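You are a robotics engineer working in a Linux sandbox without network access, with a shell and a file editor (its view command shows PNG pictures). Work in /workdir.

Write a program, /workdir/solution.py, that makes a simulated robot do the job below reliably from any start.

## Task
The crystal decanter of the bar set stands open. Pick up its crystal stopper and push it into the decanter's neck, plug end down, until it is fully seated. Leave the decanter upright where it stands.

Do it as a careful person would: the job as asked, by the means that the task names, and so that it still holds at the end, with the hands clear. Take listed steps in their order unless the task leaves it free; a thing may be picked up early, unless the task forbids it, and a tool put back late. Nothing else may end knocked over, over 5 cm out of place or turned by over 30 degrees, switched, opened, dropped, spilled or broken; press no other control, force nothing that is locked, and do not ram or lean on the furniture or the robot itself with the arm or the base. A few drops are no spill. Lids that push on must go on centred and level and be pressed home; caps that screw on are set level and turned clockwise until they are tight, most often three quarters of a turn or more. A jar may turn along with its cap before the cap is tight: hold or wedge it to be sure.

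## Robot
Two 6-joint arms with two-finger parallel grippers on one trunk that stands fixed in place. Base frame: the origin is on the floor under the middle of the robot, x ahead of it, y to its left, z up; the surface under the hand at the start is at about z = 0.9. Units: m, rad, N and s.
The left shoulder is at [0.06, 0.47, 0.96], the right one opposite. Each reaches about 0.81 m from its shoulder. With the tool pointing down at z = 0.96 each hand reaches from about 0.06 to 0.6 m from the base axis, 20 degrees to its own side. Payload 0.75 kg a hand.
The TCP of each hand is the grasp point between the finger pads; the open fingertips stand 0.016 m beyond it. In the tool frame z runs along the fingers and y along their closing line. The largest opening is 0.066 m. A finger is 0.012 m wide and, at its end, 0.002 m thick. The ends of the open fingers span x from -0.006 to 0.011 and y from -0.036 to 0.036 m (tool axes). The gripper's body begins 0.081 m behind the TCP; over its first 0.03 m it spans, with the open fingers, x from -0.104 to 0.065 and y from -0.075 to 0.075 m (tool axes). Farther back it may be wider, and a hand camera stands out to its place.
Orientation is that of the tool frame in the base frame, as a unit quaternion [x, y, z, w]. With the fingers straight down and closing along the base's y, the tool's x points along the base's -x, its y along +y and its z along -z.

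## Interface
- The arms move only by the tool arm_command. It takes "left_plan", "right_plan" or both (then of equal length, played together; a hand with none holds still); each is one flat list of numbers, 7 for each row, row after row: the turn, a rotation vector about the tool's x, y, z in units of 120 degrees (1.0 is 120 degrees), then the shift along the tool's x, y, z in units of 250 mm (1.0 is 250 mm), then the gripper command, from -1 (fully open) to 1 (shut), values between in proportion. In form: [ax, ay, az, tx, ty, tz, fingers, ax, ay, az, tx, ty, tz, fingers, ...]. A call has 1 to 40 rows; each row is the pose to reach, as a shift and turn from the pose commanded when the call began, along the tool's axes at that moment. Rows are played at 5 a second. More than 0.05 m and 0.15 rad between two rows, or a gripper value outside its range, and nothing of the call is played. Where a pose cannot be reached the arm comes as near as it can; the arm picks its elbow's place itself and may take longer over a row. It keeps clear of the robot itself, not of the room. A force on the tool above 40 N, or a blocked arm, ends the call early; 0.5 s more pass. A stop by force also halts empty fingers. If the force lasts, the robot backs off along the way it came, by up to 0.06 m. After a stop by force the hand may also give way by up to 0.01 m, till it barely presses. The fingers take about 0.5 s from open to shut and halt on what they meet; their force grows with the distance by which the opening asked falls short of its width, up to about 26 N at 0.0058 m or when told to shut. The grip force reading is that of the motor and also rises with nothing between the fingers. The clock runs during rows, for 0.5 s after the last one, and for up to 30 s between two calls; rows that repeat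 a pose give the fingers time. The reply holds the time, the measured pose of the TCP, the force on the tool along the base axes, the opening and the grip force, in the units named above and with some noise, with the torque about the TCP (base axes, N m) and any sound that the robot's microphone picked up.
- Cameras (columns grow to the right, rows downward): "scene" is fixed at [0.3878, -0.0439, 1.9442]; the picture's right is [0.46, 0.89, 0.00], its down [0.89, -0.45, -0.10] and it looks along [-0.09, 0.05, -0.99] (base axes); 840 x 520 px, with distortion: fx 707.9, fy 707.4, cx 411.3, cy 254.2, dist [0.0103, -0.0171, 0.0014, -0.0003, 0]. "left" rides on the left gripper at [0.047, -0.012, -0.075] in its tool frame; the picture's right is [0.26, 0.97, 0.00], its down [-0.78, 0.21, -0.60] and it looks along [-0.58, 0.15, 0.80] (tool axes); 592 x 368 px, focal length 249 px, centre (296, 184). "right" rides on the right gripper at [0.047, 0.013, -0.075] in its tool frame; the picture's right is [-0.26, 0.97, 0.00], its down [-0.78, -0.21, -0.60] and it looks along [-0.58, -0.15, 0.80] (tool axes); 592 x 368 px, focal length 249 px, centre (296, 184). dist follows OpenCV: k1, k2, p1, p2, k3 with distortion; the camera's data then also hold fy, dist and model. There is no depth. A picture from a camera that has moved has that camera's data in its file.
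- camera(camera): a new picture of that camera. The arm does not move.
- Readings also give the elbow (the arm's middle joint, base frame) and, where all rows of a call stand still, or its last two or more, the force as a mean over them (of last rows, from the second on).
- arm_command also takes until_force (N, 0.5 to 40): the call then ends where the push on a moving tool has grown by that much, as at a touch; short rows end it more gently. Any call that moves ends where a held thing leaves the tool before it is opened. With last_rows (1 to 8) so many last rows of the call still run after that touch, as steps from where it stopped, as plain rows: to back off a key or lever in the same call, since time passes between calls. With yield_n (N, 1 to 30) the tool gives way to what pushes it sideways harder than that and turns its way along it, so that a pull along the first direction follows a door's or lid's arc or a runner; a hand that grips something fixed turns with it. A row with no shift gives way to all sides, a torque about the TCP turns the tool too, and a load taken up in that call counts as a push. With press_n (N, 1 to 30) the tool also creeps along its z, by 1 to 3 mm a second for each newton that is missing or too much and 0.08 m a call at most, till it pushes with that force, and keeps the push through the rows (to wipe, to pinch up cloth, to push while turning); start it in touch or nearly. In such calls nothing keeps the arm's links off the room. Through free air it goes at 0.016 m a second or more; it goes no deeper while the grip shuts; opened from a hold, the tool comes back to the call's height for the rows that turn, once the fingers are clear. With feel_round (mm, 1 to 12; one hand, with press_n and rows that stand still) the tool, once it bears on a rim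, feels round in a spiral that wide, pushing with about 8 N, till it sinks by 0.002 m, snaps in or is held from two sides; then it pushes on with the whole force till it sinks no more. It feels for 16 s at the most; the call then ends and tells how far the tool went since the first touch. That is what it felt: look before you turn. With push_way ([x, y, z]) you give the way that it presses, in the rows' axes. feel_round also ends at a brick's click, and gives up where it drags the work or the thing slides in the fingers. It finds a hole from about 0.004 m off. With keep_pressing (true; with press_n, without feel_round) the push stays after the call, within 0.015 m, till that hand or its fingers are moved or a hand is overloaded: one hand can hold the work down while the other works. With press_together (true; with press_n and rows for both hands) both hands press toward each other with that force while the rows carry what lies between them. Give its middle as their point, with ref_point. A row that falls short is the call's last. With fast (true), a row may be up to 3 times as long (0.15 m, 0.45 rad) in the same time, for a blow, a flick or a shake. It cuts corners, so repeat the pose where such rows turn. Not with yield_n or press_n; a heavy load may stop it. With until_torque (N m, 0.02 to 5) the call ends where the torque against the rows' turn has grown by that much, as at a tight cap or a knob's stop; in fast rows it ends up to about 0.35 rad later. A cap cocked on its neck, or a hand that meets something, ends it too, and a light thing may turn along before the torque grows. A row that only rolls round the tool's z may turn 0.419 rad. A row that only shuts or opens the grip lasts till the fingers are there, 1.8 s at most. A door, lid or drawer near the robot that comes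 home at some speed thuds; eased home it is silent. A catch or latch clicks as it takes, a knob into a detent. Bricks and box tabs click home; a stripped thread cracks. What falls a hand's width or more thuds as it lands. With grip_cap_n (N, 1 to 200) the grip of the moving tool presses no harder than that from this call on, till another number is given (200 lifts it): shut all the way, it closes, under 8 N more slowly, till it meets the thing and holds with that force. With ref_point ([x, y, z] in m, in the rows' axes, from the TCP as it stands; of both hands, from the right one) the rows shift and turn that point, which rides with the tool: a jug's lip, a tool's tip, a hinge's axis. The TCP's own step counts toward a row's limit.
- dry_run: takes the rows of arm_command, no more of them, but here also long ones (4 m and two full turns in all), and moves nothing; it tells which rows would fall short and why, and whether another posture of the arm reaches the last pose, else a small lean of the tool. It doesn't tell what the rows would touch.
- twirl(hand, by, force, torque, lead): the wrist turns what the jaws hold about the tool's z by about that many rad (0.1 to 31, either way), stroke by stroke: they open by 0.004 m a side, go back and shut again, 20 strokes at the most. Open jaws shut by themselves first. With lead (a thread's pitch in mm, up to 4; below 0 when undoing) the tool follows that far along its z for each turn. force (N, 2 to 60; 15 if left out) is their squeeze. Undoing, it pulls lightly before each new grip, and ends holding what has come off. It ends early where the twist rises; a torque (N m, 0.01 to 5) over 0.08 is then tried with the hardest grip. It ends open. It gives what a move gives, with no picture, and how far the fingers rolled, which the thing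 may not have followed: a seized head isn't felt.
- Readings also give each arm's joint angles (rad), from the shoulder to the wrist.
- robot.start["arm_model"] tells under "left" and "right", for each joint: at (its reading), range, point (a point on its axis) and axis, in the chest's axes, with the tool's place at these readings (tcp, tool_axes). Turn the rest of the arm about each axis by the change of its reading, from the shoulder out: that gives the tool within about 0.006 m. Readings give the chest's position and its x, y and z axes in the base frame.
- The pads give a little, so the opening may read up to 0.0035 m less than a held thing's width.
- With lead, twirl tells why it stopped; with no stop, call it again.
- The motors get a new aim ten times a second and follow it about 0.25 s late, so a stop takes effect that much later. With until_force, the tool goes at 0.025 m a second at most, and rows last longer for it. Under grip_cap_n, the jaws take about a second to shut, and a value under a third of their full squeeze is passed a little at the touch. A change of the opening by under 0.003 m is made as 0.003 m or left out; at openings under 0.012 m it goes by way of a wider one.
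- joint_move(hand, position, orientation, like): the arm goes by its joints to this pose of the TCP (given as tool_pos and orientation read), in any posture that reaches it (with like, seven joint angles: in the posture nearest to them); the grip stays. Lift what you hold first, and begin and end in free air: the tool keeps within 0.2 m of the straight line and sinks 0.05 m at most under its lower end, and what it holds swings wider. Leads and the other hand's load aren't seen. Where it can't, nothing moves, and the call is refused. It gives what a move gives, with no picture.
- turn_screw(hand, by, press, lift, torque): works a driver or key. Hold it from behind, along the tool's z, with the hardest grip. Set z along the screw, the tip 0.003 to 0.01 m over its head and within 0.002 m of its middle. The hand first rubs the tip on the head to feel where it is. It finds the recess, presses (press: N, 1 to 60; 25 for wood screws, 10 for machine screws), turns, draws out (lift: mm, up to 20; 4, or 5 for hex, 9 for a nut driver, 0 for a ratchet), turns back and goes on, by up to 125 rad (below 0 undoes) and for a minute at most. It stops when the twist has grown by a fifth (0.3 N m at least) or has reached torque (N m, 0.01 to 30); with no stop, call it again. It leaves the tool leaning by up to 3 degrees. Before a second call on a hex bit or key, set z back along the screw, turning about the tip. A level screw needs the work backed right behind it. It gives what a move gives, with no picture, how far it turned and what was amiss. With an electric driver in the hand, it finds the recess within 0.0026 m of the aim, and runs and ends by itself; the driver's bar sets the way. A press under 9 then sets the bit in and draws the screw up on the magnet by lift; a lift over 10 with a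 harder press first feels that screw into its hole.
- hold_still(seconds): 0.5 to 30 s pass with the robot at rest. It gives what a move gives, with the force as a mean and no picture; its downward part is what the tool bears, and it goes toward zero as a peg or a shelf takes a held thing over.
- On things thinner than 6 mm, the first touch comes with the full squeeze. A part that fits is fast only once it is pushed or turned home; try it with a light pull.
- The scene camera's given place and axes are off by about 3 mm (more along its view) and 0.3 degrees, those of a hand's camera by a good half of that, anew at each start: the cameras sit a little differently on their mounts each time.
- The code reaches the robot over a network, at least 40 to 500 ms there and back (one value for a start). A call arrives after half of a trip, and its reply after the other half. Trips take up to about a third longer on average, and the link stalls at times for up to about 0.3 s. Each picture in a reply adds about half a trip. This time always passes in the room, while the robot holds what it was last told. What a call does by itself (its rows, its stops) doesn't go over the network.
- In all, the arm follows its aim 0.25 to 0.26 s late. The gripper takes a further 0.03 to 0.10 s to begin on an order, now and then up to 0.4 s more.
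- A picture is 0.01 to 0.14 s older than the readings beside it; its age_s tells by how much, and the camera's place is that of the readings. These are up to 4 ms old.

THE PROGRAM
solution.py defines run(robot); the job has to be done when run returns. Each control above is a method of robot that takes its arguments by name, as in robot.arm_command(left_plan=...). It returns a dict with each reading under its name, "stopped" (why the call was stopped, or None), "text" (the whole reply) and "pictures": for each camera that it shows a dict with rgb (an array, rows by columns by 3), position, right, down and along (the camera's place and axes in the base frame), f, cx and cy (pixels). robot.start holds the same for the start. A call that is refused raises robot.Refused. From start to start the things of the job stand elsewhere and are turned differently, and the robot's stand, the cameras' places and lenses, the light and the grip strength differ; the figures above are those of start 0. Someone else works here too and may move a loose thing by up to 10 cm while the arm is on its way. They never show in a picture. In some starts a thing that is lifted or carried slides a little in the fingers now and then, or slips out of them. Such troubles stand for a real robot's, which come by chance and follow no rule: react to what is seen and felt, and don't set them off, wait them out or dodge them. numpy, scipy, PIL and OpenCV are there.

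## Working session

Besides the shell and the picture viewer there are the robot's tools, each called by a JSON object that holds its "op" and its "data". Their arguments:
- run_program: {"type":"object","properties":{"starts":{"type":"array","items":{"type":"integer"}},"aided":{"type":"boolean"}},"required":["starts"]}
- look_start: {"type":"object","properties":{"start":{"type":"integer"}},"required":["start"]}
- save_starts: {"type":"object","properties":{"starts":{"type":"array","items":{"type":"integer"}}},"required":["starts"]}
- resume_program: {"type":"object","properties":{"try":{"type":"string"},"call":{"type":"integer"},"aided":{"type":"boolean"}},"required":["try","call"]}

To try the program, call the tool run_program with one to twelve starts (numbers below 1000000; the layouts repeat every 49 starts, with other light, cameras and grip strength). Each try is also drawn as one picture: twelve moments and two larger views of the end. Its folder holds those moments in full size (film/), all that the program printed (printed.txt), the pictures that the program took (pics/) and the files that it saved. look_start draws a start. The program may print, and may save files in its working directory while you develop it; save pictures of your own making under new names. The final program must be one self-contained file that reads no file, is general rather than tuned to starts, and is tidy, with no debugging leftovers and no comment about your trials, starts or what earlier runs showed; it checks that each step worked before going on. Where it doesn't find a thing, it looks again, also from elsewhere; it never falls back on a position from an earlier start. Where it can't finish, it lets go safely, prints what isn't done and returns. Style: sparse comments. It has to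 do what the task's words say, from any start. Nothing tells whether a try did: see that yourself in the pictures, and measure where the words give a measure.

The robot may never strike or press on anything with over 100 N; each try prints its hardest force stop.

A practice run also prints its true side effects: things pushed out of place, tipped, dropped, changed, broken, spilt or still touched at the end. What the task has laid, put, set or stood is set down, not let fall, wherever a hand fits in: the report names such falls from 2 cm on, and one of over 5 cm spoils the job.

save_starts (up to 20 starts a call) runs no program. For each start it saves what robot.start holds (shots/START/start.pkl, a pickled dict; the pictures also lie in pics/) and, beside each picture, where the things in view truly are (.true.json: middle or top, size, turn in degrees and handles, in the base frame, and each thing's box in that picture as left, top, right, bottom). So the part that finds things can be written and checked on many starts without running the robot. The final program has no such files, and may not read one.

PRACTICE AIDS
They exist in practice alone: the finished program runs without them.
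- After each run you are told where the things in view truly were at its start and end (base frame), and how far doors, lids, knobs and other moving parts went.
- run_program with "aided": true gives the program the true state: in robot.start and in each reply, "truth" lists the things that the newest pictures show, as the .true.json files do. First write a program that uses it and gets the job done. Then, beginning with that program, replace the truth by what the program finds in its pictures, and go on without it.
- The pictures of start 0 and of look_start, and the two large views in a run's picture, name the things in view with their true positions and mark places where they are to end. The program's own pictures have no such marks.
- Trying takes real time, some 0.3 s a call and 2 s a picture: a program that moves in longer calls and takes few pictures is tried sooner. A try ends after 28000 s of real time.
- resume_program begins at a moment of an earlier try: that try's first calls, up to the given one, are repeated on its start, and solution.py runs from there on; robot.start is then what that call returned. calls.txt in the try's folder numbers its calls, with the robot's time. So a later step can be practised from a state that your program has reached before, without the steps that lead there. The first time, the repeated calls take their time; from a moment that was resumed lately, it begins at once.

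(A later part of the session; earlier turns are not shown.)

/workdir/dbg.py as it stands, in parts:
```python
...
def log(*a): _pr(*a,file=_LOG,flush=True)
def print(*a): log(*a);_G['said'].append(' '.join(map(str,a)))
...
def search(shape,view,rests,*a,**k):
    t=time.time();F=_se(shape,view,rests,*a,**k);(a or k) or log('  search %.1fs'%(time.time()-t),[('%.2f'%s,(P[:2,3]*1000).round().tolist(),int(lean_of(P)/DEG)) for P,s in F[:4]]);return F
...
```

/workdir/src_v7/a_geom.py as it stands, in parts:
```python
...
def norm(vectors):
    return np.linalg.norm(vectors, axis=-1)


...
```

```bash
cd /workdir && for s in 255 268; do echo "### $s"; awk '/== insert/{buf=""} {buf=buf "\n" $0} /== survey/&&seen{print buf; exit} /did not snap/{seen=1}' runs/043_start$s/log.txt | grep -v -E "tile|fit |^Trouble: the (left|right)" | cut -c1-200 | head -44; done
```

```text
### 255

== insert t 38.4 call 18 left
    TRUE sto [0.395, 0.034, 1.144] y-143.0 t16 dec [0.378, -0.076, 0.994] y175.0 t0
  look left NOT PLACED [0. 0. 0. 0. 0. 0.] held 0.35 d [0.  0.2 0.1] [-0.2  0.  -0.7] at [ 379.7   46.4 1114.2]
    TRUE sto [0.375, -0.075, 1.157] y-150.0 t1 dec [0.378, -0.076, 0.994] y175.0 t0
  look left - [0. 0. 0. 0. 0. 0.] held 0.32 d [-0.3  0.4  1.2] [ 0.3  0.6 -0.6] at [ 365.9  -70.5 1125.5]
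    call 24 t 49.1 [0.3713, -0.0828, 1.1461] [13.0, -25.0, 7.4] 0.0605 elbow 1.033 follow<line<settle 
  settle 3 [ 2.1 -0.7  0.3  0.1  0.5  0.4]
    TRUE sto [0.376, -0.074, 1.132] y-150.0 t1 dec [0.378, -0.076, 0.994] y175.0 t0
  look left - [0. 0. 0. 0. 0. 0.] held 0.31 d [ 0. -0. -0.] [-0.3 -0.1 -0. ] at [ 366.4  -68.6 1100.8]
    call 28 t 53.4 [0.3688, -0.0815, 1.1486] [11.7, -24.4, 7.4] 0.0605 elbow 1.059 follow<line<settle 
  settle 1 [-1.2 -0.3 -0.6 -0.  -0.3  0.1]
    call 29 t 55.9 [0.3691, -0.0809, 1.1302] [10.5, -21.7, 5.9] 0.0605 elbow 1.134 follow<line<insert 
== press t 55.9 call 29 left
    call 30 t 57.7 [0.3693, -0.0813, 1.1207] [10.3, -21.4, 6.0] 0.0605 elbow 1.182 follow<line<press 
    call 31 t 61.8 [0.3671, -0.078, 1.1133] [-2.4, 4.8, -5.0] 0.0605 elbow 1.319 bear_down<press<g stopped in row 17 (left hand): the force on the tool changed by as much as was asked; the commanded p
    call 32 t 64.8 [0.3658, -0.0782, 1.1133] [-2.9, 4.5, -4.3] 0.0605 elbow 1.382 bear_down<press<g stopped in row 12 (left hand): the force on the tool changed by as much as was asked; the commanded 
    call 33 t 68.9 [0.365, -0.0783, 1.1109] [-1.3, 6.9, -4.3] 0.0605 elbow 1.47 bear_down<press<g stopped in row 17 (left hand): the force on the tool changed by as much as was asked; the commanded po
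Trouble: the plug did not snap home.
    call 35 t 72.0 [0.3655, -0.0783, 1.1168] [0.5, -0.2, -8.3] 0.0605 elbow 1.44 follow<line<rise heard: snap
    call 36 t 73.6 [0.3657, -0.0798, 1.1287] [-0.8, 2.7, -9.6] 0.0605 elbow 1.398 follow<line<rise heard: pop
    call 37 t 75.7 [0.3667, -0.0791, 1.1536] [2.7, -2.5, -9.7] 0.0605 elbow 1.328 follow<line<rise 
== set_down t 75.7 call 37 left (array([419.5, 105.1, 900.6]), 0)
    call 38 t 78.4 [0.3758, -0.0397, 1.1236] [-2.2, 1.5, -6.1] 0.0606 elbow 1.4 follow<move<travel stopped in row 11 (left hand): the force on the tool passed its limit at 40 N (the readings are from 
    call 40 t 81.6 [0.3788, -0.0422, 1.1461] [2.7, -1.1, -9.9] 0.0606 elbow 1.342 follow<line<rise 
    call 41 t 82.9 [0.3782, -0.0407, 1.1538] [1.8, -1.5, -9.9] 0.0606 elbow 1.312 follow<line<rise 
    call 42 t 84.7 [0.3782, -0.0369, 1.1846] [-7.7, 15.8, -11.6] 0.0606 elbow 1.21 follow<line<rise 
== set_down t 84.7 call 42 left (array([419.5, 105.1, 900.6]), 0)
    TRUE sto [0.429, 0.095, 0.994] y-91.0 t2 dec [0.378, -0.076, 0.994] y175.0 t0
  look left placed [-0.   0.5 -0.2  0.1 -0.   0. ] held 0.40 d [ 3.5 -0.4  0.1] [ 0.8 -1.3  0.4] at [419.9  99.4 963.2]
    call 46 t 95.7 [0.4227, 0.0847, 0.9556] [-1.4, 0.0, 10.8] 0.0605 elbow 1.716 follow<line<set_down 
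    call 48 t 99.2 [0.4225, 0.0847, 0.9557] [2.3, -2.9, -0.8] 0.0659 elbow 1.716 set_grip<release<set_down 
    call 49 t 100.6 [0.4219, 0.0856, 0.9607] [0.9, 0.6, -9.2] 0.0659 elbow 1.707 follow<line<rise 
    call 50 t 102.3 [0.4223, 0.0853, 0.9782] [-1.5, 0.0, -7.8] 0.0659 elbow 1.682 follow<line<rise 
    call 51 t 103.9 [0.4235, 0.0847, 1.0007] [2.4, -1.9, -7.6] 0.0659 elbow 1.646 follow<line<rise 
    call 52 t 105.8 [0.3982, 0.0844, 1.0194] [8.1, -14.4, -2.2] 0.0659 elbow 1.669 follow<line<release 
== survey t 105.8 call 52
### 268

== insert t 104.0 call 54 right
    call 55 t 113.1 [0.4495, -0.1347, 1.1687] [-14.8, -13.1, -16.7] 0.0604 elbow 0.969 follow<move<travel 
    TRUE sto [0.446, -0.137, 1.156] y-50.0 t19 dec [0.472, -0.02, 0.994] y15.0 t0
  look right NOT PLACED [0. 0. 0. 0. 0. 0.] held 0.36 d [ 0.3 -0.5 -0.7] [-0.4 -0.7  0.8] at [ 441.8 -141.1 1125.5]
    TRUE sto [0.47, -0.02, 1.15] y-40.0 t1 dec [0.472, -0.02, 0.994] y15.0 t0
  look right - [0. 0. 0. 0. 0. 0.] held 0.37 d [-0.   0.2  0.5] [ 0.2  0.3 -0.5] at [ 476.1  -18.  1117.9]
    call 60 t 118.1 [0.473, -0.0199, 1.1398] [16.4, 19.0, 8.0] 0.0604 elbow 1.033 follow<line<settle 
    call 62 t 120.7 [0.4724, -0.0206, 1.1478] [17.6, 18.5, 8.2] 0.0604 elbow 1.025 follow<line<settle 
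  settle 3 [-1.3  0.1  1.  -0.1 -0.3 -0.2]
    TRUE sto [0.472, -0.02, 1.134] y-40.0 t1 dec [0.472, -0.02, 0.994] y15.0 t0
  look right - [0. 0. 0. 0. 0. 0.] held 0.36 d [ 0. -0. -0.] [-0.2 -0.  -0.2] at [ 477.6  -17.9 1101.9]
    call 64 t 122.2 [0.4726, -0.0209, 1.1412] [17.6, 18.0, 8.0] 0.0604 elbow 1.056 follow<line<settle 
  settle 3 [-1.5 -0.1 -0.2  0.2 -0.5 -0.5]
    call 67 t 127.0 [0.4708, -0.0214, 1.1243] [3.0, 4.7, -6.8] 0.0604 elbow 1.131 follow<line<insert 
== press t 127.0 call 67 right
    call 68 t 128.8 [0.4705, -0.0225, 1.1144] [17.4, 18.3, 7.2] 0.0604 elbow 1.189 follow<line<press 
    call 69 t 132.5 [0.4686, -0.024, 1.1069] [-7.2, -7.3, -7.1] 0.0604 elbow 1.309 bear_down<press<g stopped in row 16 (right hand): the force on the tool changed by as much as was asked; the commande
    call 70 t 136.3 [0.4687, -0.0229, 1.1044] [-8.0, -6.4, -7.3] 0.0604 elbow 1.401 bear_down<press<g stopped in row 16 (right hand): the force on the tool changed by as much as was asked; the command
Trouble: the plug did not snap home.
    call 72 t 139.3 [0.4681, -0.0232, 1.1108] [-2.5, -3.9, -9.0] 0.0604 elbow 1.372 follow<line<rise heard: snap
    call 73 t 140.9 [0.4696, -0.0226, 1.1259] [-3.0, -3.4, -9.2] 0.0604 elbow 1.326 follow<line<rise heard: pop
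    call 74 t 142.7 [0.4691, -0.0228, 1.153] [-6.5, -6.4, -10.5] 0.0604 elbow 1.239 follow<line<rise 
== set_down t 142.7 call 74 right (array([371.5,  28.6, 900. ]), 0)
    call 75 t 145.5 [0.4353, 0.0038, 1.1078] [5.2, 9.9, 8.5] 0.0604 elbow 1.141 follow<move<travel stopped in row 11 (right hand): the force on the tool passed its limit at 40 N (the readings are from
    call 77 t 148.5 [0.4328, 0.0044, 1.117] [-12.9, -16.3, -11.9] 0.0604 elbow 1.108 follow<line<rise 
    call 78 t 150.1 [0.4363, 0.0021, 1.1321] [-11.1, -18.2, -12.1] 0.0604 elbow 1.052 follow<line<rise 
    call 79 t 151.9 [0.4364, 0.0037, 1.1593] [-12.3, -20.0, -15.2] 0.0604 elbow 0.913 follow<line<rise 
== set_down t 151.9 call 79 right (array([371.5,  28.6, 900. ]), 0)
    TRUE sto [0.369, 0.028, 0.991] y-91.0 t13 dec [0.471, -0.02, 0.994] y15.0 t0
  look right placed [-0.3  0.1 -0.1  0.   0.   0. ] held 0.28 d [ 2.5 -0.1 -0.3] [  0.3 -12.7   0.1] at [381.7  29.5 959.9]
    call 83 t 160.9 [0.369, 0.027, 0.9475] [2.7, 8.7, 10.7] 0.0604 elbow 1.042 follow<line<set_down 
    call 84 t 162.5 [0.3691, 0.027, 0.9492] [-7.7, -20.4, -4.9] 0.0604 elbow 1.035 relax<set_down<g 
    call 85 t 164.3 [0.3692, 0.0272, 0.9496] [-3.1, -8.7, -1.8] 0.066 elbow 1.033 set_grip<release<set_down 
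    call 86 t 165.7 [0.3696, 0.0276, 0.9593] [1.4, 1.2, -5.1] 0.066 elbow 1.0 follow<line<rise 
    call 87 t 167.1 [0.3694, 0.0268, 0.9642] [2.0, 2.8, -7.0] 0.066 elbow 0.984 follow<line<rise 
    call 88 t 168.9 [0.3683, 0.0253, 0.9934] [0.0, 1.6, -7.6] 0.066 elbow 0.932 follow<line<rise 
    call 89 t 170.5 [0.3489, 0.0263, 1.0174] [0.7, -0.8, -7.9] 0.066 elbow 0.901 follow<line<release 
== survey t 170.5 call 89
```

```bash
cd /workdir && cat > t35.py <<'E'
import glob,re,numpy as np
for d in sorted(glob.glob('runs/0[234]*')):
    try: L=open(d+'/log.txt').read().split('\n')
    except Exception: continue
    for i,l in enumerate(L):
        if l.startswith('== on_decanter'):
            t=[x for x in L[i:i+12] if 'TRUE sto' in x]
            m=t and re.search(r'sto \[([-\d.]+), ([-\d.]+), ([-\d.]+)\] y\S+ t(\d+)',t[0])
            if m and 1.05<float(m.group(3))!=1.099:
                pre=[x for x in L[:i] if 'heard' in x or x.startswith(('Trouble','== pre','== ins'))][-4:]
                print(d[5:],m.group(3),m.group(4),[ (re.search('heard: \w+',x).group(0) if 'heard: ' in x else x[:30]) for x in pre])
E
python t35.py | uniq | head -30; echo; awk '/== press/{n++} n==2{print} /== on_dec/&&n==2{exit}' runs/043_start268/log.txt | cut -c1-210; grep -h "on_decanter[ :] *[0-9n]" runs/043*/log.txt | cut -c1-60
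```

```text
023_start16 1.091 0 ['== insert t 88.1 call 42 right', '== press t 103.9 call 51 right', 'heard: snap', 'heard: pop']
028_start26 1.091 0 ['== insert t 42.9 call 19 left', '== press t 62.6 call 31 left', 'heard: snap', 'heard: pop']
028_start31 1.091 0 ['== insert t 91.3 call 42 right', '== press t 112.8 call 52 right', 'heard: snap', 'heard: pop']
028_start32 1.091 0 ['== insert t 49.2 call 19 right', '== press t 63.8 call 27 right', 'heard: snap', 'heard: pop']
028_start32 1.091 0 ['== insert t 310.1 call 136 rig', '== press t 329.1 call 148 righ', 'heard: snap', 'heard: pop']
033_start43 1.1 0 ['== insert t 91.5 call 40 right', '== press t 110.3 call 51 right', 'heard: snap', 'heard: pop']
033_start44 1.1 0 ['== insert t 107.9 call 45 righ', '== press t 131.6 call 56 right', 'heard: snap', 'heard: pop']
033_start47 1.1 0 ['== insert t 102.1 call 44 righ', '== press t 121.6 call 54 right', 'heard: snap', 'heard: pop']
033_start48 1.1 0 ['== insert t 96.7 call 40 left', '== press t 121.0 call 52 left', 'heard: snap', 'heard: pop']
043_start268 1.091 0 ['== insert t 213.3 call 111 rig', '== press t 232.3 call 121 righ', 'heard: snap', 'heard: pop']

== press t 232.3 call 121 right
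    call 122 t 234.2 [0.4703, -0.0219, 1.1173] [16.0, 18.6, 7.6] 0.0604 elbow 1.168 follow<line<press 
    call 123 t 237.7 [0.469, -0.0237, 1.1158] [-5.3, -3.8, -4.4] 0.0604 elbow 1.285 bear_down<press<g heard: snap | stopped in row 14 (right hand): the force on the tool changed by as much as was asked; the com
    call 124 t 239.9 [0.4687, -0.0235, 1.1158] [-0.3, 0.4, 1.2] 0.066 elbow 1.283 set_grip<release<press 
    call 125 t 241.3 [0.4688, -0.0252, 1.1257] [-12.2, -13.4, -8.3] 0.066 elbow 1.246 follow<line<rise 
    call 126 t 242.7 [0.4666, -0.0213, 1.1368] [-12.8, -12.8, -8.3] 0.066 elbow 1.203 follow<line<rise heard: pop
    call 127 t 244.6 [0.4719, -0.0253, 1.1599] [-3.0, -3.1, -1.2] 0.066 elbow 1.11 follow<line<rise 
    call 128 t 246.2 [0.4572, -0.0411, 1.1755] [13.8, 14.4, 7.6] 0.066 elbow 1.162 follow<line<release 
== on_decanter t 246.2 call 128
  on_decanter: none 0.18
  on_decanter 0.33 gl 1.00 depth 21.2 lean 0.4 [ 468.4   43.
  on_decanter 0.40 gl 1.00 depth 20.5 lean 0.6 [ 450.5  -31.
  on_decanter 0.34 gl 1.00 depth 21.2 lean 0.5 [ 311.6 -125.
  on_decanter 0.39 gl 1.00 depth 23.4 lean 0.3 [ 432.6 -120.
  on_decanter 0.36 gl 1.00 depth 21.6 lean 0.5 [ 322.6  -21.
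  on_decanter: none 0.15
  on_decanter 0.27 gl 1.00 depth 21.7 lean 0.5 [ 368.3  -70.
  on_decanter 0.35 gl 1.00 depth 20.3 lean 1.7 [ 422.9  -58.
  on_decanter 0.39 gl 1.00 depth 20.8 lean 0.4 [ 462.3   -9.
  on_decanter 0.39 gl 1.00 depth 20.4 lean 0.1 [ 376.9  -91.
  on_decanter: none 0.01
  on_decanter 0.31 gl 1.00 depth 29.1 lean 1.2 [ 476.2  -19.
  on_decanter 0.31 gl 1.00 depth 21.9 lean 1.1 [ 476.4  -20.
  on_decanter 0.43 gl 1.00 depth 21.3 lean 0.3 [ 351.5   48.
  on_decanter 0.40 gl 1.00 depth 20.5 lean 0.9 [ 460.2  -23./workdir/t35.py:11: SyntaxWarning: invalid escape sequence '\w'
  print(d[5:],m.group(3),m.group(4),[ (re.search('heard: \w+',x).group(0) if 'heard: ' in x else x[:30]) for x in pre])
```

```bash
cd /workdir && cat > t36.py <<'E'
import glob,re,numpy as np
for d in sorted(glob.glob('runs/03[6-9]*')+glob.glob('runs/04[023]*')):
    L=open(d+'/log.txt').read().split('\n')
    for i,l in enumerate(L):
        if l.startswith('== press'):
            ref=[x for x in L[:i] if 'TRUE sto' in x][-1];tl=re.search(r' t(\d+)',ref).group(1)
            C=[]
            for x in L[i-1:i+7]:
                m=re.search(r'call \d+ t \S+ \[(.*?)\] \[(.*?)\] (\S+)(.*)',x)
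                if m: C.append((np.array(eval(m.group(1)))*1000,np.array(eval(m.group(2))),float(m.group(3)),m.group(4)))
            o='%s F%4.0f %5.1f'%(d[5:].ljust(16),np.linalg.norm(C[1][1][:2]),C[1][1][2])
            for a,b in zip(C[1:],C[2:]):
                r=re.search(r'row (\d+)',b[3]);o+=' | %s dz%5.1f dxy%4.1f r%s %s'%('open' if b[2]>.063 else '',(b[0]-a[0])[2],np.linalg.norm((b[0]-a[0])[:2]),r.group(1) if r else '-',''.join(re.findall(r'heard: (\w+)',b[3])))
                if b[2]>.063: break
            print(o)
E
python t36.py
```

```text
036_start65      F  21   8.2 |  dz -1.6 dxy 2.4 r12 snap | open dz  0.1 dxy 0.3 r- 
036_start66      F  17   8.4 |  dz -1.2 dxy 2.4 r12 snap | open dz -0.2 dxy 0.7 r- 
036_start70      F  23  12.9 |  dz -1.3 dxy 4.1 r12 snap | open dz  0.0 dxy 0.5 r- 
036_start73      F   8  11.0 |  dz -2.1 dxy 1.9 r12 snap | open dz  0.0 dxy 0.1 r- 
036_start74      F  24   5.7 |  dz -1.9 dxy 2.6 r14 snap | open dz  0.0 dxy 0.7 r- 
036_start75      F  23   5.5 |  dz -1.9 dxy 3.1 r14 snap | open dz -0.2 dxy 0.8 r- 
036_start76      F  15   7.7 |  dz -2.0 dxy 1.2 r12 snap | open dz  0.1 dxy 0.1 r- 
036_start77      F  31   9.0 |  dz -2.1 dxy 2.9 r17 snap | open dz  0.0 dxy 0.2 r- 
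036_start78      F  19   8.3 |  dz -1.6 dxy 2.0 r14 snap | open dz  0.0 dxy 0.1 r- 
036_start79      F  13   6.5 |  dz -2.1 dxy 1.9 r13 snap | open dz  0.3 dxy 0.2 r- 
036_start80      F  15   8.5 |  dz -1.5 dxy 3.3 r13 snap | open dz  0.1 dxy 0.4 r- 
037_start72      F  23  14.0 |  dz -2.1 dxy 3.7 r16 snap | open dz  0.2 dxy 0.1 r- 
037_start77      F  30  10.1 |  dz -2.0 dxy 3.7 r17 snap | open dz  0.0 dxy 0.2 r- 
037_start81      F   4   7.6 |  dz -2.1 dxy 0.2 r7 snap | open dz -0.9 dxy 0.9 r- 
037_start82      F  10   9.1 |  dz -1.6 dxy 1.9 r9 snap | open dz  0.2 dxy 0.1 r- 
037_start83      F  14  11.0 |  dz -1.7 dxy 3.0 r11 snap | open dz  0.4 dxy 0.1 r- 
037_start84      F  13   8.4 |  dz -1.6 dxy 1.8 r10 snap | open dz  0.0 dxy 0.3 r- 
037_start85      F  10  10.1 |  dz -1.4 dxy 2.4 r10 snap | open dz  0.2 dxy 0.0 r- 
037_start86      F  22   7.1 |  dz -1.9 dxy 2.7 r15 snap | open dz  0.1 dxy 0.0 r- 
038_start110     F  30   8.1 |  dz -2.3 dxy 3.1 r16 snap | open dz  0.7 dxy 0.1 r- 
038_start117     F  16   8.5 |  dz -1.3 dxy 2.5 r11 snap | open dz  0.1 dxy 0.3 r- 
038_start121     F  23  10.8 |  dz -2.2 dxy 2.7 r17 snap | open dz  0.0 dxy 0.4 r- 
038_start126     F  26   9.1 |  dz -2.3 dxy 2.4 r17 snap | open dz -0.1 dxy 0.4 r- 
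038_start87      F  24   6.6 |  dz -1.8 dxy 3.2 r15 snap | open dz  0.1 dxy 0.2 r- 
038_start90      F  22  11.4 |  dz -1.6 dxy 3.2 r16 snap | open dz  0.3 dxy 0.0 r- 
039_start100     F  20   7.0 |  dz -1.7 dxy 2.0 r13 snap | open dz  0.4 dxy 1.4 r- 
039_start88      F  19   9.2 |  dz -1.3 dxy 3.3 r11 snap | open dz  0.3 dxy 0.4 r- 
039_start89      F  12   7.1 |  dz -2.0 dxy 2.6 r11 snap | open dz -0.3 dxy 0.7 r- 
039_start91      F  15   8.9 |  dz -1.9 dxy 2.4 r12 snap | open dz  0.0 dxy 0.3 r- 
039_start92      F  20   8.9 |  dz -1.8 dxy 2.0 r13 snap | open dz -0.8 dxy 1.4 r- 
039_start93      F  18   7.2 |  dz -1.2 dxy 2.3 r12 snap | open dz -0.2 dxy 0.4 r- 
039_start94      F  13   9.2 |  dz -1.5 dxy 1.8 r8 snap | open dz -0.6 dxy 1.3 r- 
039_start95      F  19   7.7 |  dz -2.0 dxy 3.4 r15 snap | open dz  0.2 dxy 0.1 r- 
039_start96      F  15   9.6 |  dz -1.4 dxy 2.6 r12 snap | open dz  0.2 dxy 0.4 r- 
039_start97      F  23   9.0 |  dz -1.6 dxy 2.9 r15 snap | open dz  0.0 dxy 0.4 r- 
039_start98      F  18  10.1 |  dz -1.6 dxy 2.2 r13 snap | open dz -0.1 dxy 0.5 r- 
039_start99      F  23   6.8 |  dz -2.1 dxy 3.7 r15 snap | open dz -0.1 dxy 0.1 r- 
040_start100003  F  18   8.8 |  dz -1.5 dxy 2.5 r14 snap | open dz -0.9 dxy 1.3 r- 
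040_start1001    F  19   9.0 |  dz -1.7 dxy 2.2 r12 snap | open dz -0.1 dxy 0.2 r- 
040_start10010   F  28   8.6 |  dz -4.7 dxy 2.8 r15 snap | open dz -0.9 dxy 0.7 r- 
040_start2345    F  13   8.4 |  dz -2.7 dxy 0.6 r12 snap | open dz  0.2 dxy 0.6 r- 
040_start24680   F   9   9.0 |  dz -1.8 dxy 2.1 r10 snap | open dz  0.2 dxy 0.2 r- 
040_start250017  F  27  12.3 |  dz -2.5 dxy 3.0 r18 snap | open dz  0.5 dxy 1.3 r- 
040_start400123  F  24   6.8 |  dz -1.6 dxy 2.3 r15 snap | open dz  0.0 dxy 0.1 r- 
040_start54321   F  16  10.2 |  dz -2.4 dxy 2.4 r15 snap | open dz -0.1 dxy 0.5 r- 
040_start654321  F  13   8.0 |  dz -2.2 dxy 2.9 r14 snap | open dz -0.9 dxy 1.0 r- 
040_start7777    F  11   7.9 |  dz -1.9 dxy 1.1 r11 snap | open dz  0.0 dxy 0.1 r- 
040_start808080  F  19  11.1 |  dz -2.1 dxy 2.9 r13 snap | open dz  0.0 dxy 0.0 r- 
040_start999983  F   9  10.3 |  dz -1.7 dxy 0.9 r9 snap | open dz  0.0 dxy 0.3 r- 
042_start204     F  24   8.5 |  dz -1.7 dxy 3.1 r15 snap | open dz  1.1 dxy 0.2 r- 
042_start204     F  24   8.4 |  dz -1.8 dxy 3.6 r15 snap | open dz -0.1 dxy 0.3 r- 
042_start220     F  18   6.7 |  dz -2.2 dxy 2.2 r13 snap | open dz -0.9 dxy 0.8 r- 
042_start224     F  34  11.2 |  dz -1.8 dxy 4.3 r17 snap | open dz -1.2 dxy 1.2 r- 
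042_start232     F  13  10.8 |  dz -1.6 dxy 1.7 r11 snap | open dz  0.1 dxy 0.0 r- 
043_start204     F  24   7.1 |  dz -1.7 dxy 3.4 r15 snap | open dz  0.0 dxy 0.3 r- 
043_start224     F  16   4.3 |  dz -1.5 dxy 2.2 r13 snap | open dz -1.0 dxy 1.3 r- 
043_start232     F  11   9.2 |  dz -1.8 dxy 1.8 r10 snap | open dz  0.1 dxy 0.0 r- 
043_start245     F  17  10.7 |  dz -1.4 dxy 2.5 r13 snap | open dz -0.1 dxy 0.3 r- 
043_start251     F  18   9.9 |  dz -1.8 dxy 2.1 r14 snap | open dz  0.7 dxy 1.0 r- 
043_start255     F  24   6.0 |  dz -7.4 dxy 4.0 r17  |  dz  0.0 dxy 1.3 r12  |  dz -2.4 dxy 0.8 r17  |  dz  5.9 dxy 0.5 r- snap
043_start255     F  26   7.4 |  dz -5.8 dxy 4.2 r18 snap | open dz -1.1 dxy 1.1 r- 
043_start257     F  17   5.6 |  dz -1.8 dxy 3.2 r13 snap | open dz -0.2 dxy 0.7 r- 
043_start258     F  19   6.0 |  dz -1.6 dxy 3.7 r16 snap | open dz  0.0 dxy 0.1 r- 
043_start264     F  10   9.4 |  dz -1.2 dxy 0.9 r10 snap | open dz -0.4 dxy 0.4 r- 
043_start268     F  25   7.2 |  dz -7.5 dxy 2.4 r16  |  dz -2.5 dxy 1.1 r16  |  dz  6.4 dxy 0.7 r- snap |  dz 15.1 dxy 1.6 r- pop
043_start268     F  25   7.6 |  dz -1.5 dxy 2.2 r14 snap | open dz  0.0 dxy 0.4 r- 
043_start268     F  17  10.5 |  dz -2.5 dxy 2.5 r15 snap | open dz  0.1 dxy 0.2 r- 
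043_start284     F  11   1.4 |  dz  0.2 dxy 1.6 r6  |  dz -1.0 dxy 0.6 r8 snap | open dz  0.2 dxy 0.1 r- 
043_start286     F  23   6.4 |  dz -1.3 dxy 3.7 r15 snap | open dz  0.0 dxy 0.2 r- 
```

```bash
cd /workdir && ls && wc -l src/*.py && cat src/f_job.py
```

```text
__pycache__
build.sh
cams7.pkl
cand0.pkl
cand1.pkl
crop.py
dbg.py
dbg2.py
dbg3.py
dbg4.py
dev.py
ed.py
feat0.npy
feat1.npy
final_v1.py
fing.py
fing2.py
fing3.py
fitshape.py
fitshape2.py
ins.py
kin.py
lib0.py
medcams.pkl
o0.txt
o1.txt
o_new.pkl
o_old.pkl
pics
prof.py
rel.py
replay.py
runs
sheet.py
shots
slips.py
solution.py
src
src_v0
src_v1
src_v2
src_v3
src_v4
src_v5
src_v6
src_v7
start0
summ.py
t1.py
t10.py
t11.py
t12.py
t13.py
t14.py
t15.py
t16.py
t17.py
t18.py
t19.py
t2.py
t20.py
t21.py
t22.py
t23.py
t24.py
t25.py
t26.py
t3.py
t30.py
t31.py
t32.py
t33.py
t34.py
t35.py
t36.py
t4.py
t5.py
t6.py
t7.py
t8.py
t9.py
tiles.py
vis0.py
vis1.py
x1.py
x10.py
x11.py
x2.py
x3.py
x4.py
x5.py
x6.py
x7.py
x8.py
x9.py
xh.py
  126 src/a_geom.py
  210 src/b_vision.py
  165 src/c_search.py
  284 src/d_arm.py
  271 src/e_plan.py
  303 src/f_job.py
 1359 total


# ---------------------------------------------------------------- the job

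SWEEP = [(0.42, 0.1), (0.42, -0.1), (0.5, 0.25), (0.35, -0.22), (0.55, 0.0), (0.3, 0.2), (0.45, 0.4), (0.45, -0.35)]
ENTERED = 0.006
PROBES = np.array([0, 0, 0, 2, -2, 4, -4, 6, -6]) * MM
MOST_STEPS, MOST_TROUBLES, MOST_SEARCHES = 70, 14, 4
JOINT_SPEEDS = np.array([0.35, 0.35, 0.45, 0.7, 0.7, 0.7])


class Job:
    def __init__(self, robot):
        self.link, self.room = Link(robot), Room()
        self.hands = [Hand(self.link, name) for name in ("left", "right")]
        self.first_scene = self.scene = self.plan = self.taken_from = None
        self.near_mouth, self.vain_searches = False, 0

    @property
    def holder(self):
        return next((hand for hand in self.hands if hand.held is not None), None)

    def travel(self, hand, goal):
        for other in self.hands:
            if other is not hand:
                self.park(other)
        self.move(hand, goal)

    def move(self, hand, goal):
        route, path = self.room.route(hand, hand.within_reach(goal)), []
        speeds = JOINT_SPEEDS * (1 if hand.held is None else 0.7)
        for start, step in zip(route, np.diff(route, axis=0)):
            if step.any():
                path += list(start + step * eased(np.abs(step / speeds).max())[:, None])
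        hand.follow(path)

    def park(self, hand):
        home = hand.arm.shoulder + (0.22, 0, 0.24)
        if norm(hand.tool[:3, 3] - home) > 0.1:
            self.move(hand, pointing(home, 0, 0))
        if hand.grip == SHUT and hand.held is None:
            hand.set_grip(OPEN)

    def inspect(self, target, nearest=0.18):
        """A hand's view of a point, from a lookout at which the hand can place itself if there is one."""
        lookouts = [item for hand in self.hands for item in self.room.lookouts(hand, target, nearest)]
        lookouts.sort(key=lambda item: item[0])
        skipped = 5 * self.vain_searches
        for count, (_, hand, tool) in enumerate((lookouts[skipped:] + lookouts[:skipped])[:16:3]):
            self.travel(hand, tool)
            view = hand.look(self.scene)
            if view.placed or hand.calibrated and count:
                return view
        return None

    def leads(self, shape, families):
        """Points at which the shape may be, each with the view that suggests it."""
        if shape is STOPPER:
            yield from ((spot, self.scene) for spot in newcomers(self.scene, self.first_scene)[:4])
        rests = np.vstack([family[::2] for family in families[:3]])
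        for view in itertools.chain([self.scene], (self.inspect(np.array([*spot, TABLE + 0.05])) for spot in SWEEP)):
            for place, score in search(shape, view, rests)[:3] if view else ():
                if score > 0.15:
                    yield middle_of(shape, place), view

    def locate(self, shape, families):
        """The shape's pose, once a hand's view bears it out."""
        tried = []
        for spot, view in self.leads(shape, families):
            repeats = sum(norm(spot - other) < 0.03 for other in tried)
            if lookup(self.room.inland, spot) > 0 and repeats < (1 if view is self.scene else 2):
                tried.append(spot)
                closer = self.inspect(spot)
                place, score = identify(shape, [closer, view], families, spot) if closer else (None, 0)
                if score > (0.24 if shape is STOPPER else 0.18):
                    return place
        self.vain_searches += 1
        raise Trouble(f"the {'stopper' if shape is STOPPER else 'decanter'} can't be found")

    def on_decanter(self):
        """The stopper's pose if it is in the decanter's neck or on its lip."""
        room = self.room
        view = self.inspect(room.decanter[:3, 3] + UP * (LIP + 0.015), nearest=0.1)
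        if view is None:
            return None
        fits, depths = [], [(SEAT_DEPTH, 2)] if self.link.snapped else [(SEAT_DEPTH + 0.005, 2), (0.01, 2), (0, 4)]
        for (depth, spread), yaw in itertools.product(depths, range(0, 90, 15)):
            place = pose(room.decanter[:3, 3] + UP * (LIP - depth)) @ turned(UP, yaw * DEG)
            place, score = room.fit_stopper(view, place, freedoms(spread, spread, 3, spread, spread, 5))
            fits.append((place, score * glassiness(STOPPER, view, place)))
        place, score = ranked(fits)[0]
        return place if score > (0.21 if self.link.snapped else 0.29) else None

    def survey(self):
        """Find the decanter and the stopper afresh."""
        room = self.room
        for hand in self.hands:
            self.park(hand)
        self.scene = self.link.view("scene")
        self.first_scene = self.first_scene or self.scene
        room.decanter = room.stopper = None
        room.decanter = self.locate(DECANTER, [UPRIGHT])
        if self.near_mouth:
            room.stopper = self.on_decanter()
        if room.stopper is None:
            room.stopper = self.locate(STOPPER, RESTS)
        room.chart(self.scene)
        self.vain_searches = 0

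    def watch(self):
        """Notice if someone has moved the decanter."""
        room = self.room
        if room.decanter is not None and uncovered(DECANTER, room.decanter, self.link.view("scene"), self.scene) > 0.1:
            room.decanter = None
            raise Trouble("the decanter has been moved")

    def pick(self, hand, grasp):
        room = self.room
        firsts = np.array([backed(room.stopper @ grasp, back) for back in (0.15, 0.12, 0.09, APPROACH)])
        self.travel(hand, firsts[np.isfinite(room.strain(hand, firsts)).argmax()])
        self.watch()
        room.failed_grasps.append(room.stopper @ grasp)
        across = np.diag([0.3, 1.2, 0.3]) @ (room.stopper @ grasp)[:3, :3].T
        for back, spread, reference in ((APPROACH, 5, self.scene), (0.03, 3, self.scene), (0, 1.5, None)):
            view = hand.look(reference)
            freedom = freedoms(spread, spread, 0 if view.placed else spread, yaw=spread)
            place, score = room.fit_stopper(view, room.stopper, freedom)
            if score < 0.22:
                raise Trouble("the stopper is not where it was")
            room.stopper = place
            hand.settle(backed(place @ grasp, back), across, tries=3 if back else 1)
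        hand.set_grip(SHUT)
        if not HEAD_WIDTH - 0.005 < hand.width < HEAD_WIDTH + 0.003:
            raise Trouble("the fingers did not close on the stopper's head")
        room.failed_grasps.pop()
        place, room.stopper, self.link.snapped = room.stopper, None, False
        hand.held, self.near_mouth = inv(hand.tool) @ place, place[2, 3] > TABLE + LIP / 2
        if self.near_mouth:
            hand.rise(0.06)
            hand.look()
            return
        before, self.taken_from = middle_of(STOPPER, hand.held), place
        hand.line(shifted(hand.tool, UP * 0.04))
        hand.look()
        if norm(middle_of(STOPPER, hand.held) - before) > 0.012:
            self.set_down(hand, place)
            raise Trouble("the stopper slid in the fingers")

    def nudge(self):
        """Push a stopper that no hand can grasp to a better place."""
        hand, first, last = self.plan.shove()
        self.travel(hand, shifted(first, UP * 0.2))
        hand.look(self.scene)
        hand.set_grip(SHUT)
        hand.line(shifted(first, UP * 0.04))
        hand.line(first, 0.03)
        self.room.stopper = None
        hand.line(last, 0.025, touching=True)
        hand.line(shifted(between(hand.tool, first, 0.1), UP * 0.2))

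    def release(self, hand):
        hand.set_grip(OPEN)
        hand.rise(0.045)
        hand.line(backed(hand.tool, 0.03))

    def set_down(self, hand, stand):
        self.travel(hand, shifted(stand, UP * 0.06) @ inv(hand.held))
        hand.look(self.scene)
        hand.line(shifted(stand, UP * 0.012) @ inv(hand.held))
        for depth in (0.008, 0.02, 0.03):
            hand.line(shifted(stand, -UP * depth) @ inv(hand.held), 0.02, touching=True)
            if hand.load[2, 3] - stand[2, 3] > 0.005 - depth:
                break
        hand.relax()
        self.release(hand)
        self.room.stopper = stand if hand.hold_seen and lean_of(stand) < 5 * DEG else None

    def insert(self, hand):
        """Bring the plug over the mouth and lower it gently into the neck."""
        room, views = self.room, []
        mouth = room.insertion(hand, hand.held)[1]

        def aim(rise, offset=0.0):
            onward = -hand.tool[:3, 0] * (1, 1, 0)
            place = room.decanter[:3, 3] + UP * (LIP + rise) + onward / norm(onward) * offset
            return pose(place, mouth[:3, :3]) @ inv(hand.held)

        def line_up(rise, offset=0.0):
            views.append(hand.look())
            if not hand.hold_seen:
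                raise Trouble("the stopper sits askew in the fingers")
            if len(views) <= 3:
                room.decanter = fit_shape(DECANTER, views, room.decanter, freedoms(2, 2, 2))[0]
            place, score = fit_shape(DECANTER, views[-1:], room.decanter, freedoms(2, 2))
            if score > 0.2:
                room.decanter = place
            hand.settle(aim(rise, offset), np.diag([1, 1, 0.3]), tries=3)

        self.travel(hand, room.sighting(hand, aim(OVERHEAD)))
        self.watch()
        views.append(hand.look(self.scene))
        room.decanter, score = fit_shape(DECANTER, views, room.decanter, freedoms(4, 4, 0 if views[0].placed else 3))
        if score < 0.18:
            room.decanter = None
            raise Trouble("the decanter is not where it was")
        cost, mouth = room.insertion(hand, hand.held)
        if not (hand.hold_seen and np.isfinite(cost)):
            raise Trouble("the stopper has turned in the fingers")
        self.near_mouth = True
        self.move(hand, aim(OVERHEAD))
        line_up(HOVER)
        for offset in PROBES:
            line_up(0.006, offset)
            for _ in range(2):
                hand.line(aim(-0.012, offset), 0.015, touching=True)
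                if room.depth(hand.load) >= ENTERED:
                    return
            # The plug rests on the lip, whose height tells how far off the lip is along the line of sight.
            sight = room.decanter[:3, 3] + UP * LIP - views[-1].pose[:3, 3]
            higher = np.clip(hand.load[2, 3] + 0.0007 - room.decanter[2, 3] - LIP, -0.003, 0.006)
            room.decanter = shifted(room.decanter, sight * higher / sight[2])
            hand.line(aim(HOVER), 0.03)
        room.decanter = None
        raise Trouble("the plug did not find the mouth")

    def press(self, hand):
        """Push the plug home till it snaps, let go, and look at it."""
        room = self.room
        hand.line(shifted(hand.tool, UP * min(room.depth(hand.load) - SEAT_DEPTH - 0.004, -0.004)), 0.02, touching=True)
        gliding = min(hand.push, 13)
        for force in (13, 18, 22):
            hand.bear_down(gliding + force)
            if self.link.snapped or room.depth(hand.load) > SEAT_DEPTH + 0.007:
                break
        if not self.link.snapped:
            room.decanter = None
            raise Trouble("the plug did not snap home")
        self.release(hand)
        room.stopper = self.on_decanter()

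    def withdraw(self):
        """After a failed step, lift the hands off whatever they are near."""
        self.room.stopper = None
        for hand in self.hands:
            if hand.held is not None:
                hand.relax()
            elif hand.grip == SHUT and hand.width > 0.01:
                hand.set_grip(OPEN)
            if hand.tool[2, 3] < TABLE + LIP + 0.09:
                hand.rise(0.05)

    def finish(self):
        if self.holder:
            self.set_down(self.holder, self.taken_from)
        for hand in self.hands:
            self.park(hand)

    def step(self):
        """Do what is due next; True once the stopper is seated."""
        room, hand = self.room, self.holder
        self.watch()
        if hand is None:
            if room.stopper is None or room.decanter is None:
                self.survey()
            if self.link.snapped and room.depth(room.stopper) > SEAT_DEPTH / 2:
                return True
            self.plan = Plan(room, self.hands)
            if grasp := self.plan.grasp(room.stopper):
                self.pick(*grasp)
            else:
                self.nudge()
        elif room.decanter is None or not hand.hold_seen:
            self.set_down(hand, self.taken_from)
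        elif (stand := self.plan.stand(hand)) is not None:
            self.set_down(hand, stand)
        else:
            self.insert(hand)
            self.press(hand)
        return False


def attempt(action, tries=1):
    """The action's result, or None if it ran into trouble each time."""
    for _ in range(tries):
        try:
            return action()
        except Trouble as trouble:
            print(f"Trouble: {trouble}.")
    return None


def run(robot):
    job = Job(robot)
    seated, troubles = False, 0
    for _ in range(MOST_STEPS):
        seated = attempt(job.step)
        if seated is None:
            troubles += 1
            attempt(job.withdraw, tries=2)
        if seated or troubles == MOST_TROUBLES or job.vain_searches == MOST_SEARCHES:
            break
    attempt(job.finish, tries=3)
    print("The stopper is seated." if seated else "Not done: the stopper is not seated in the decanter.")
```

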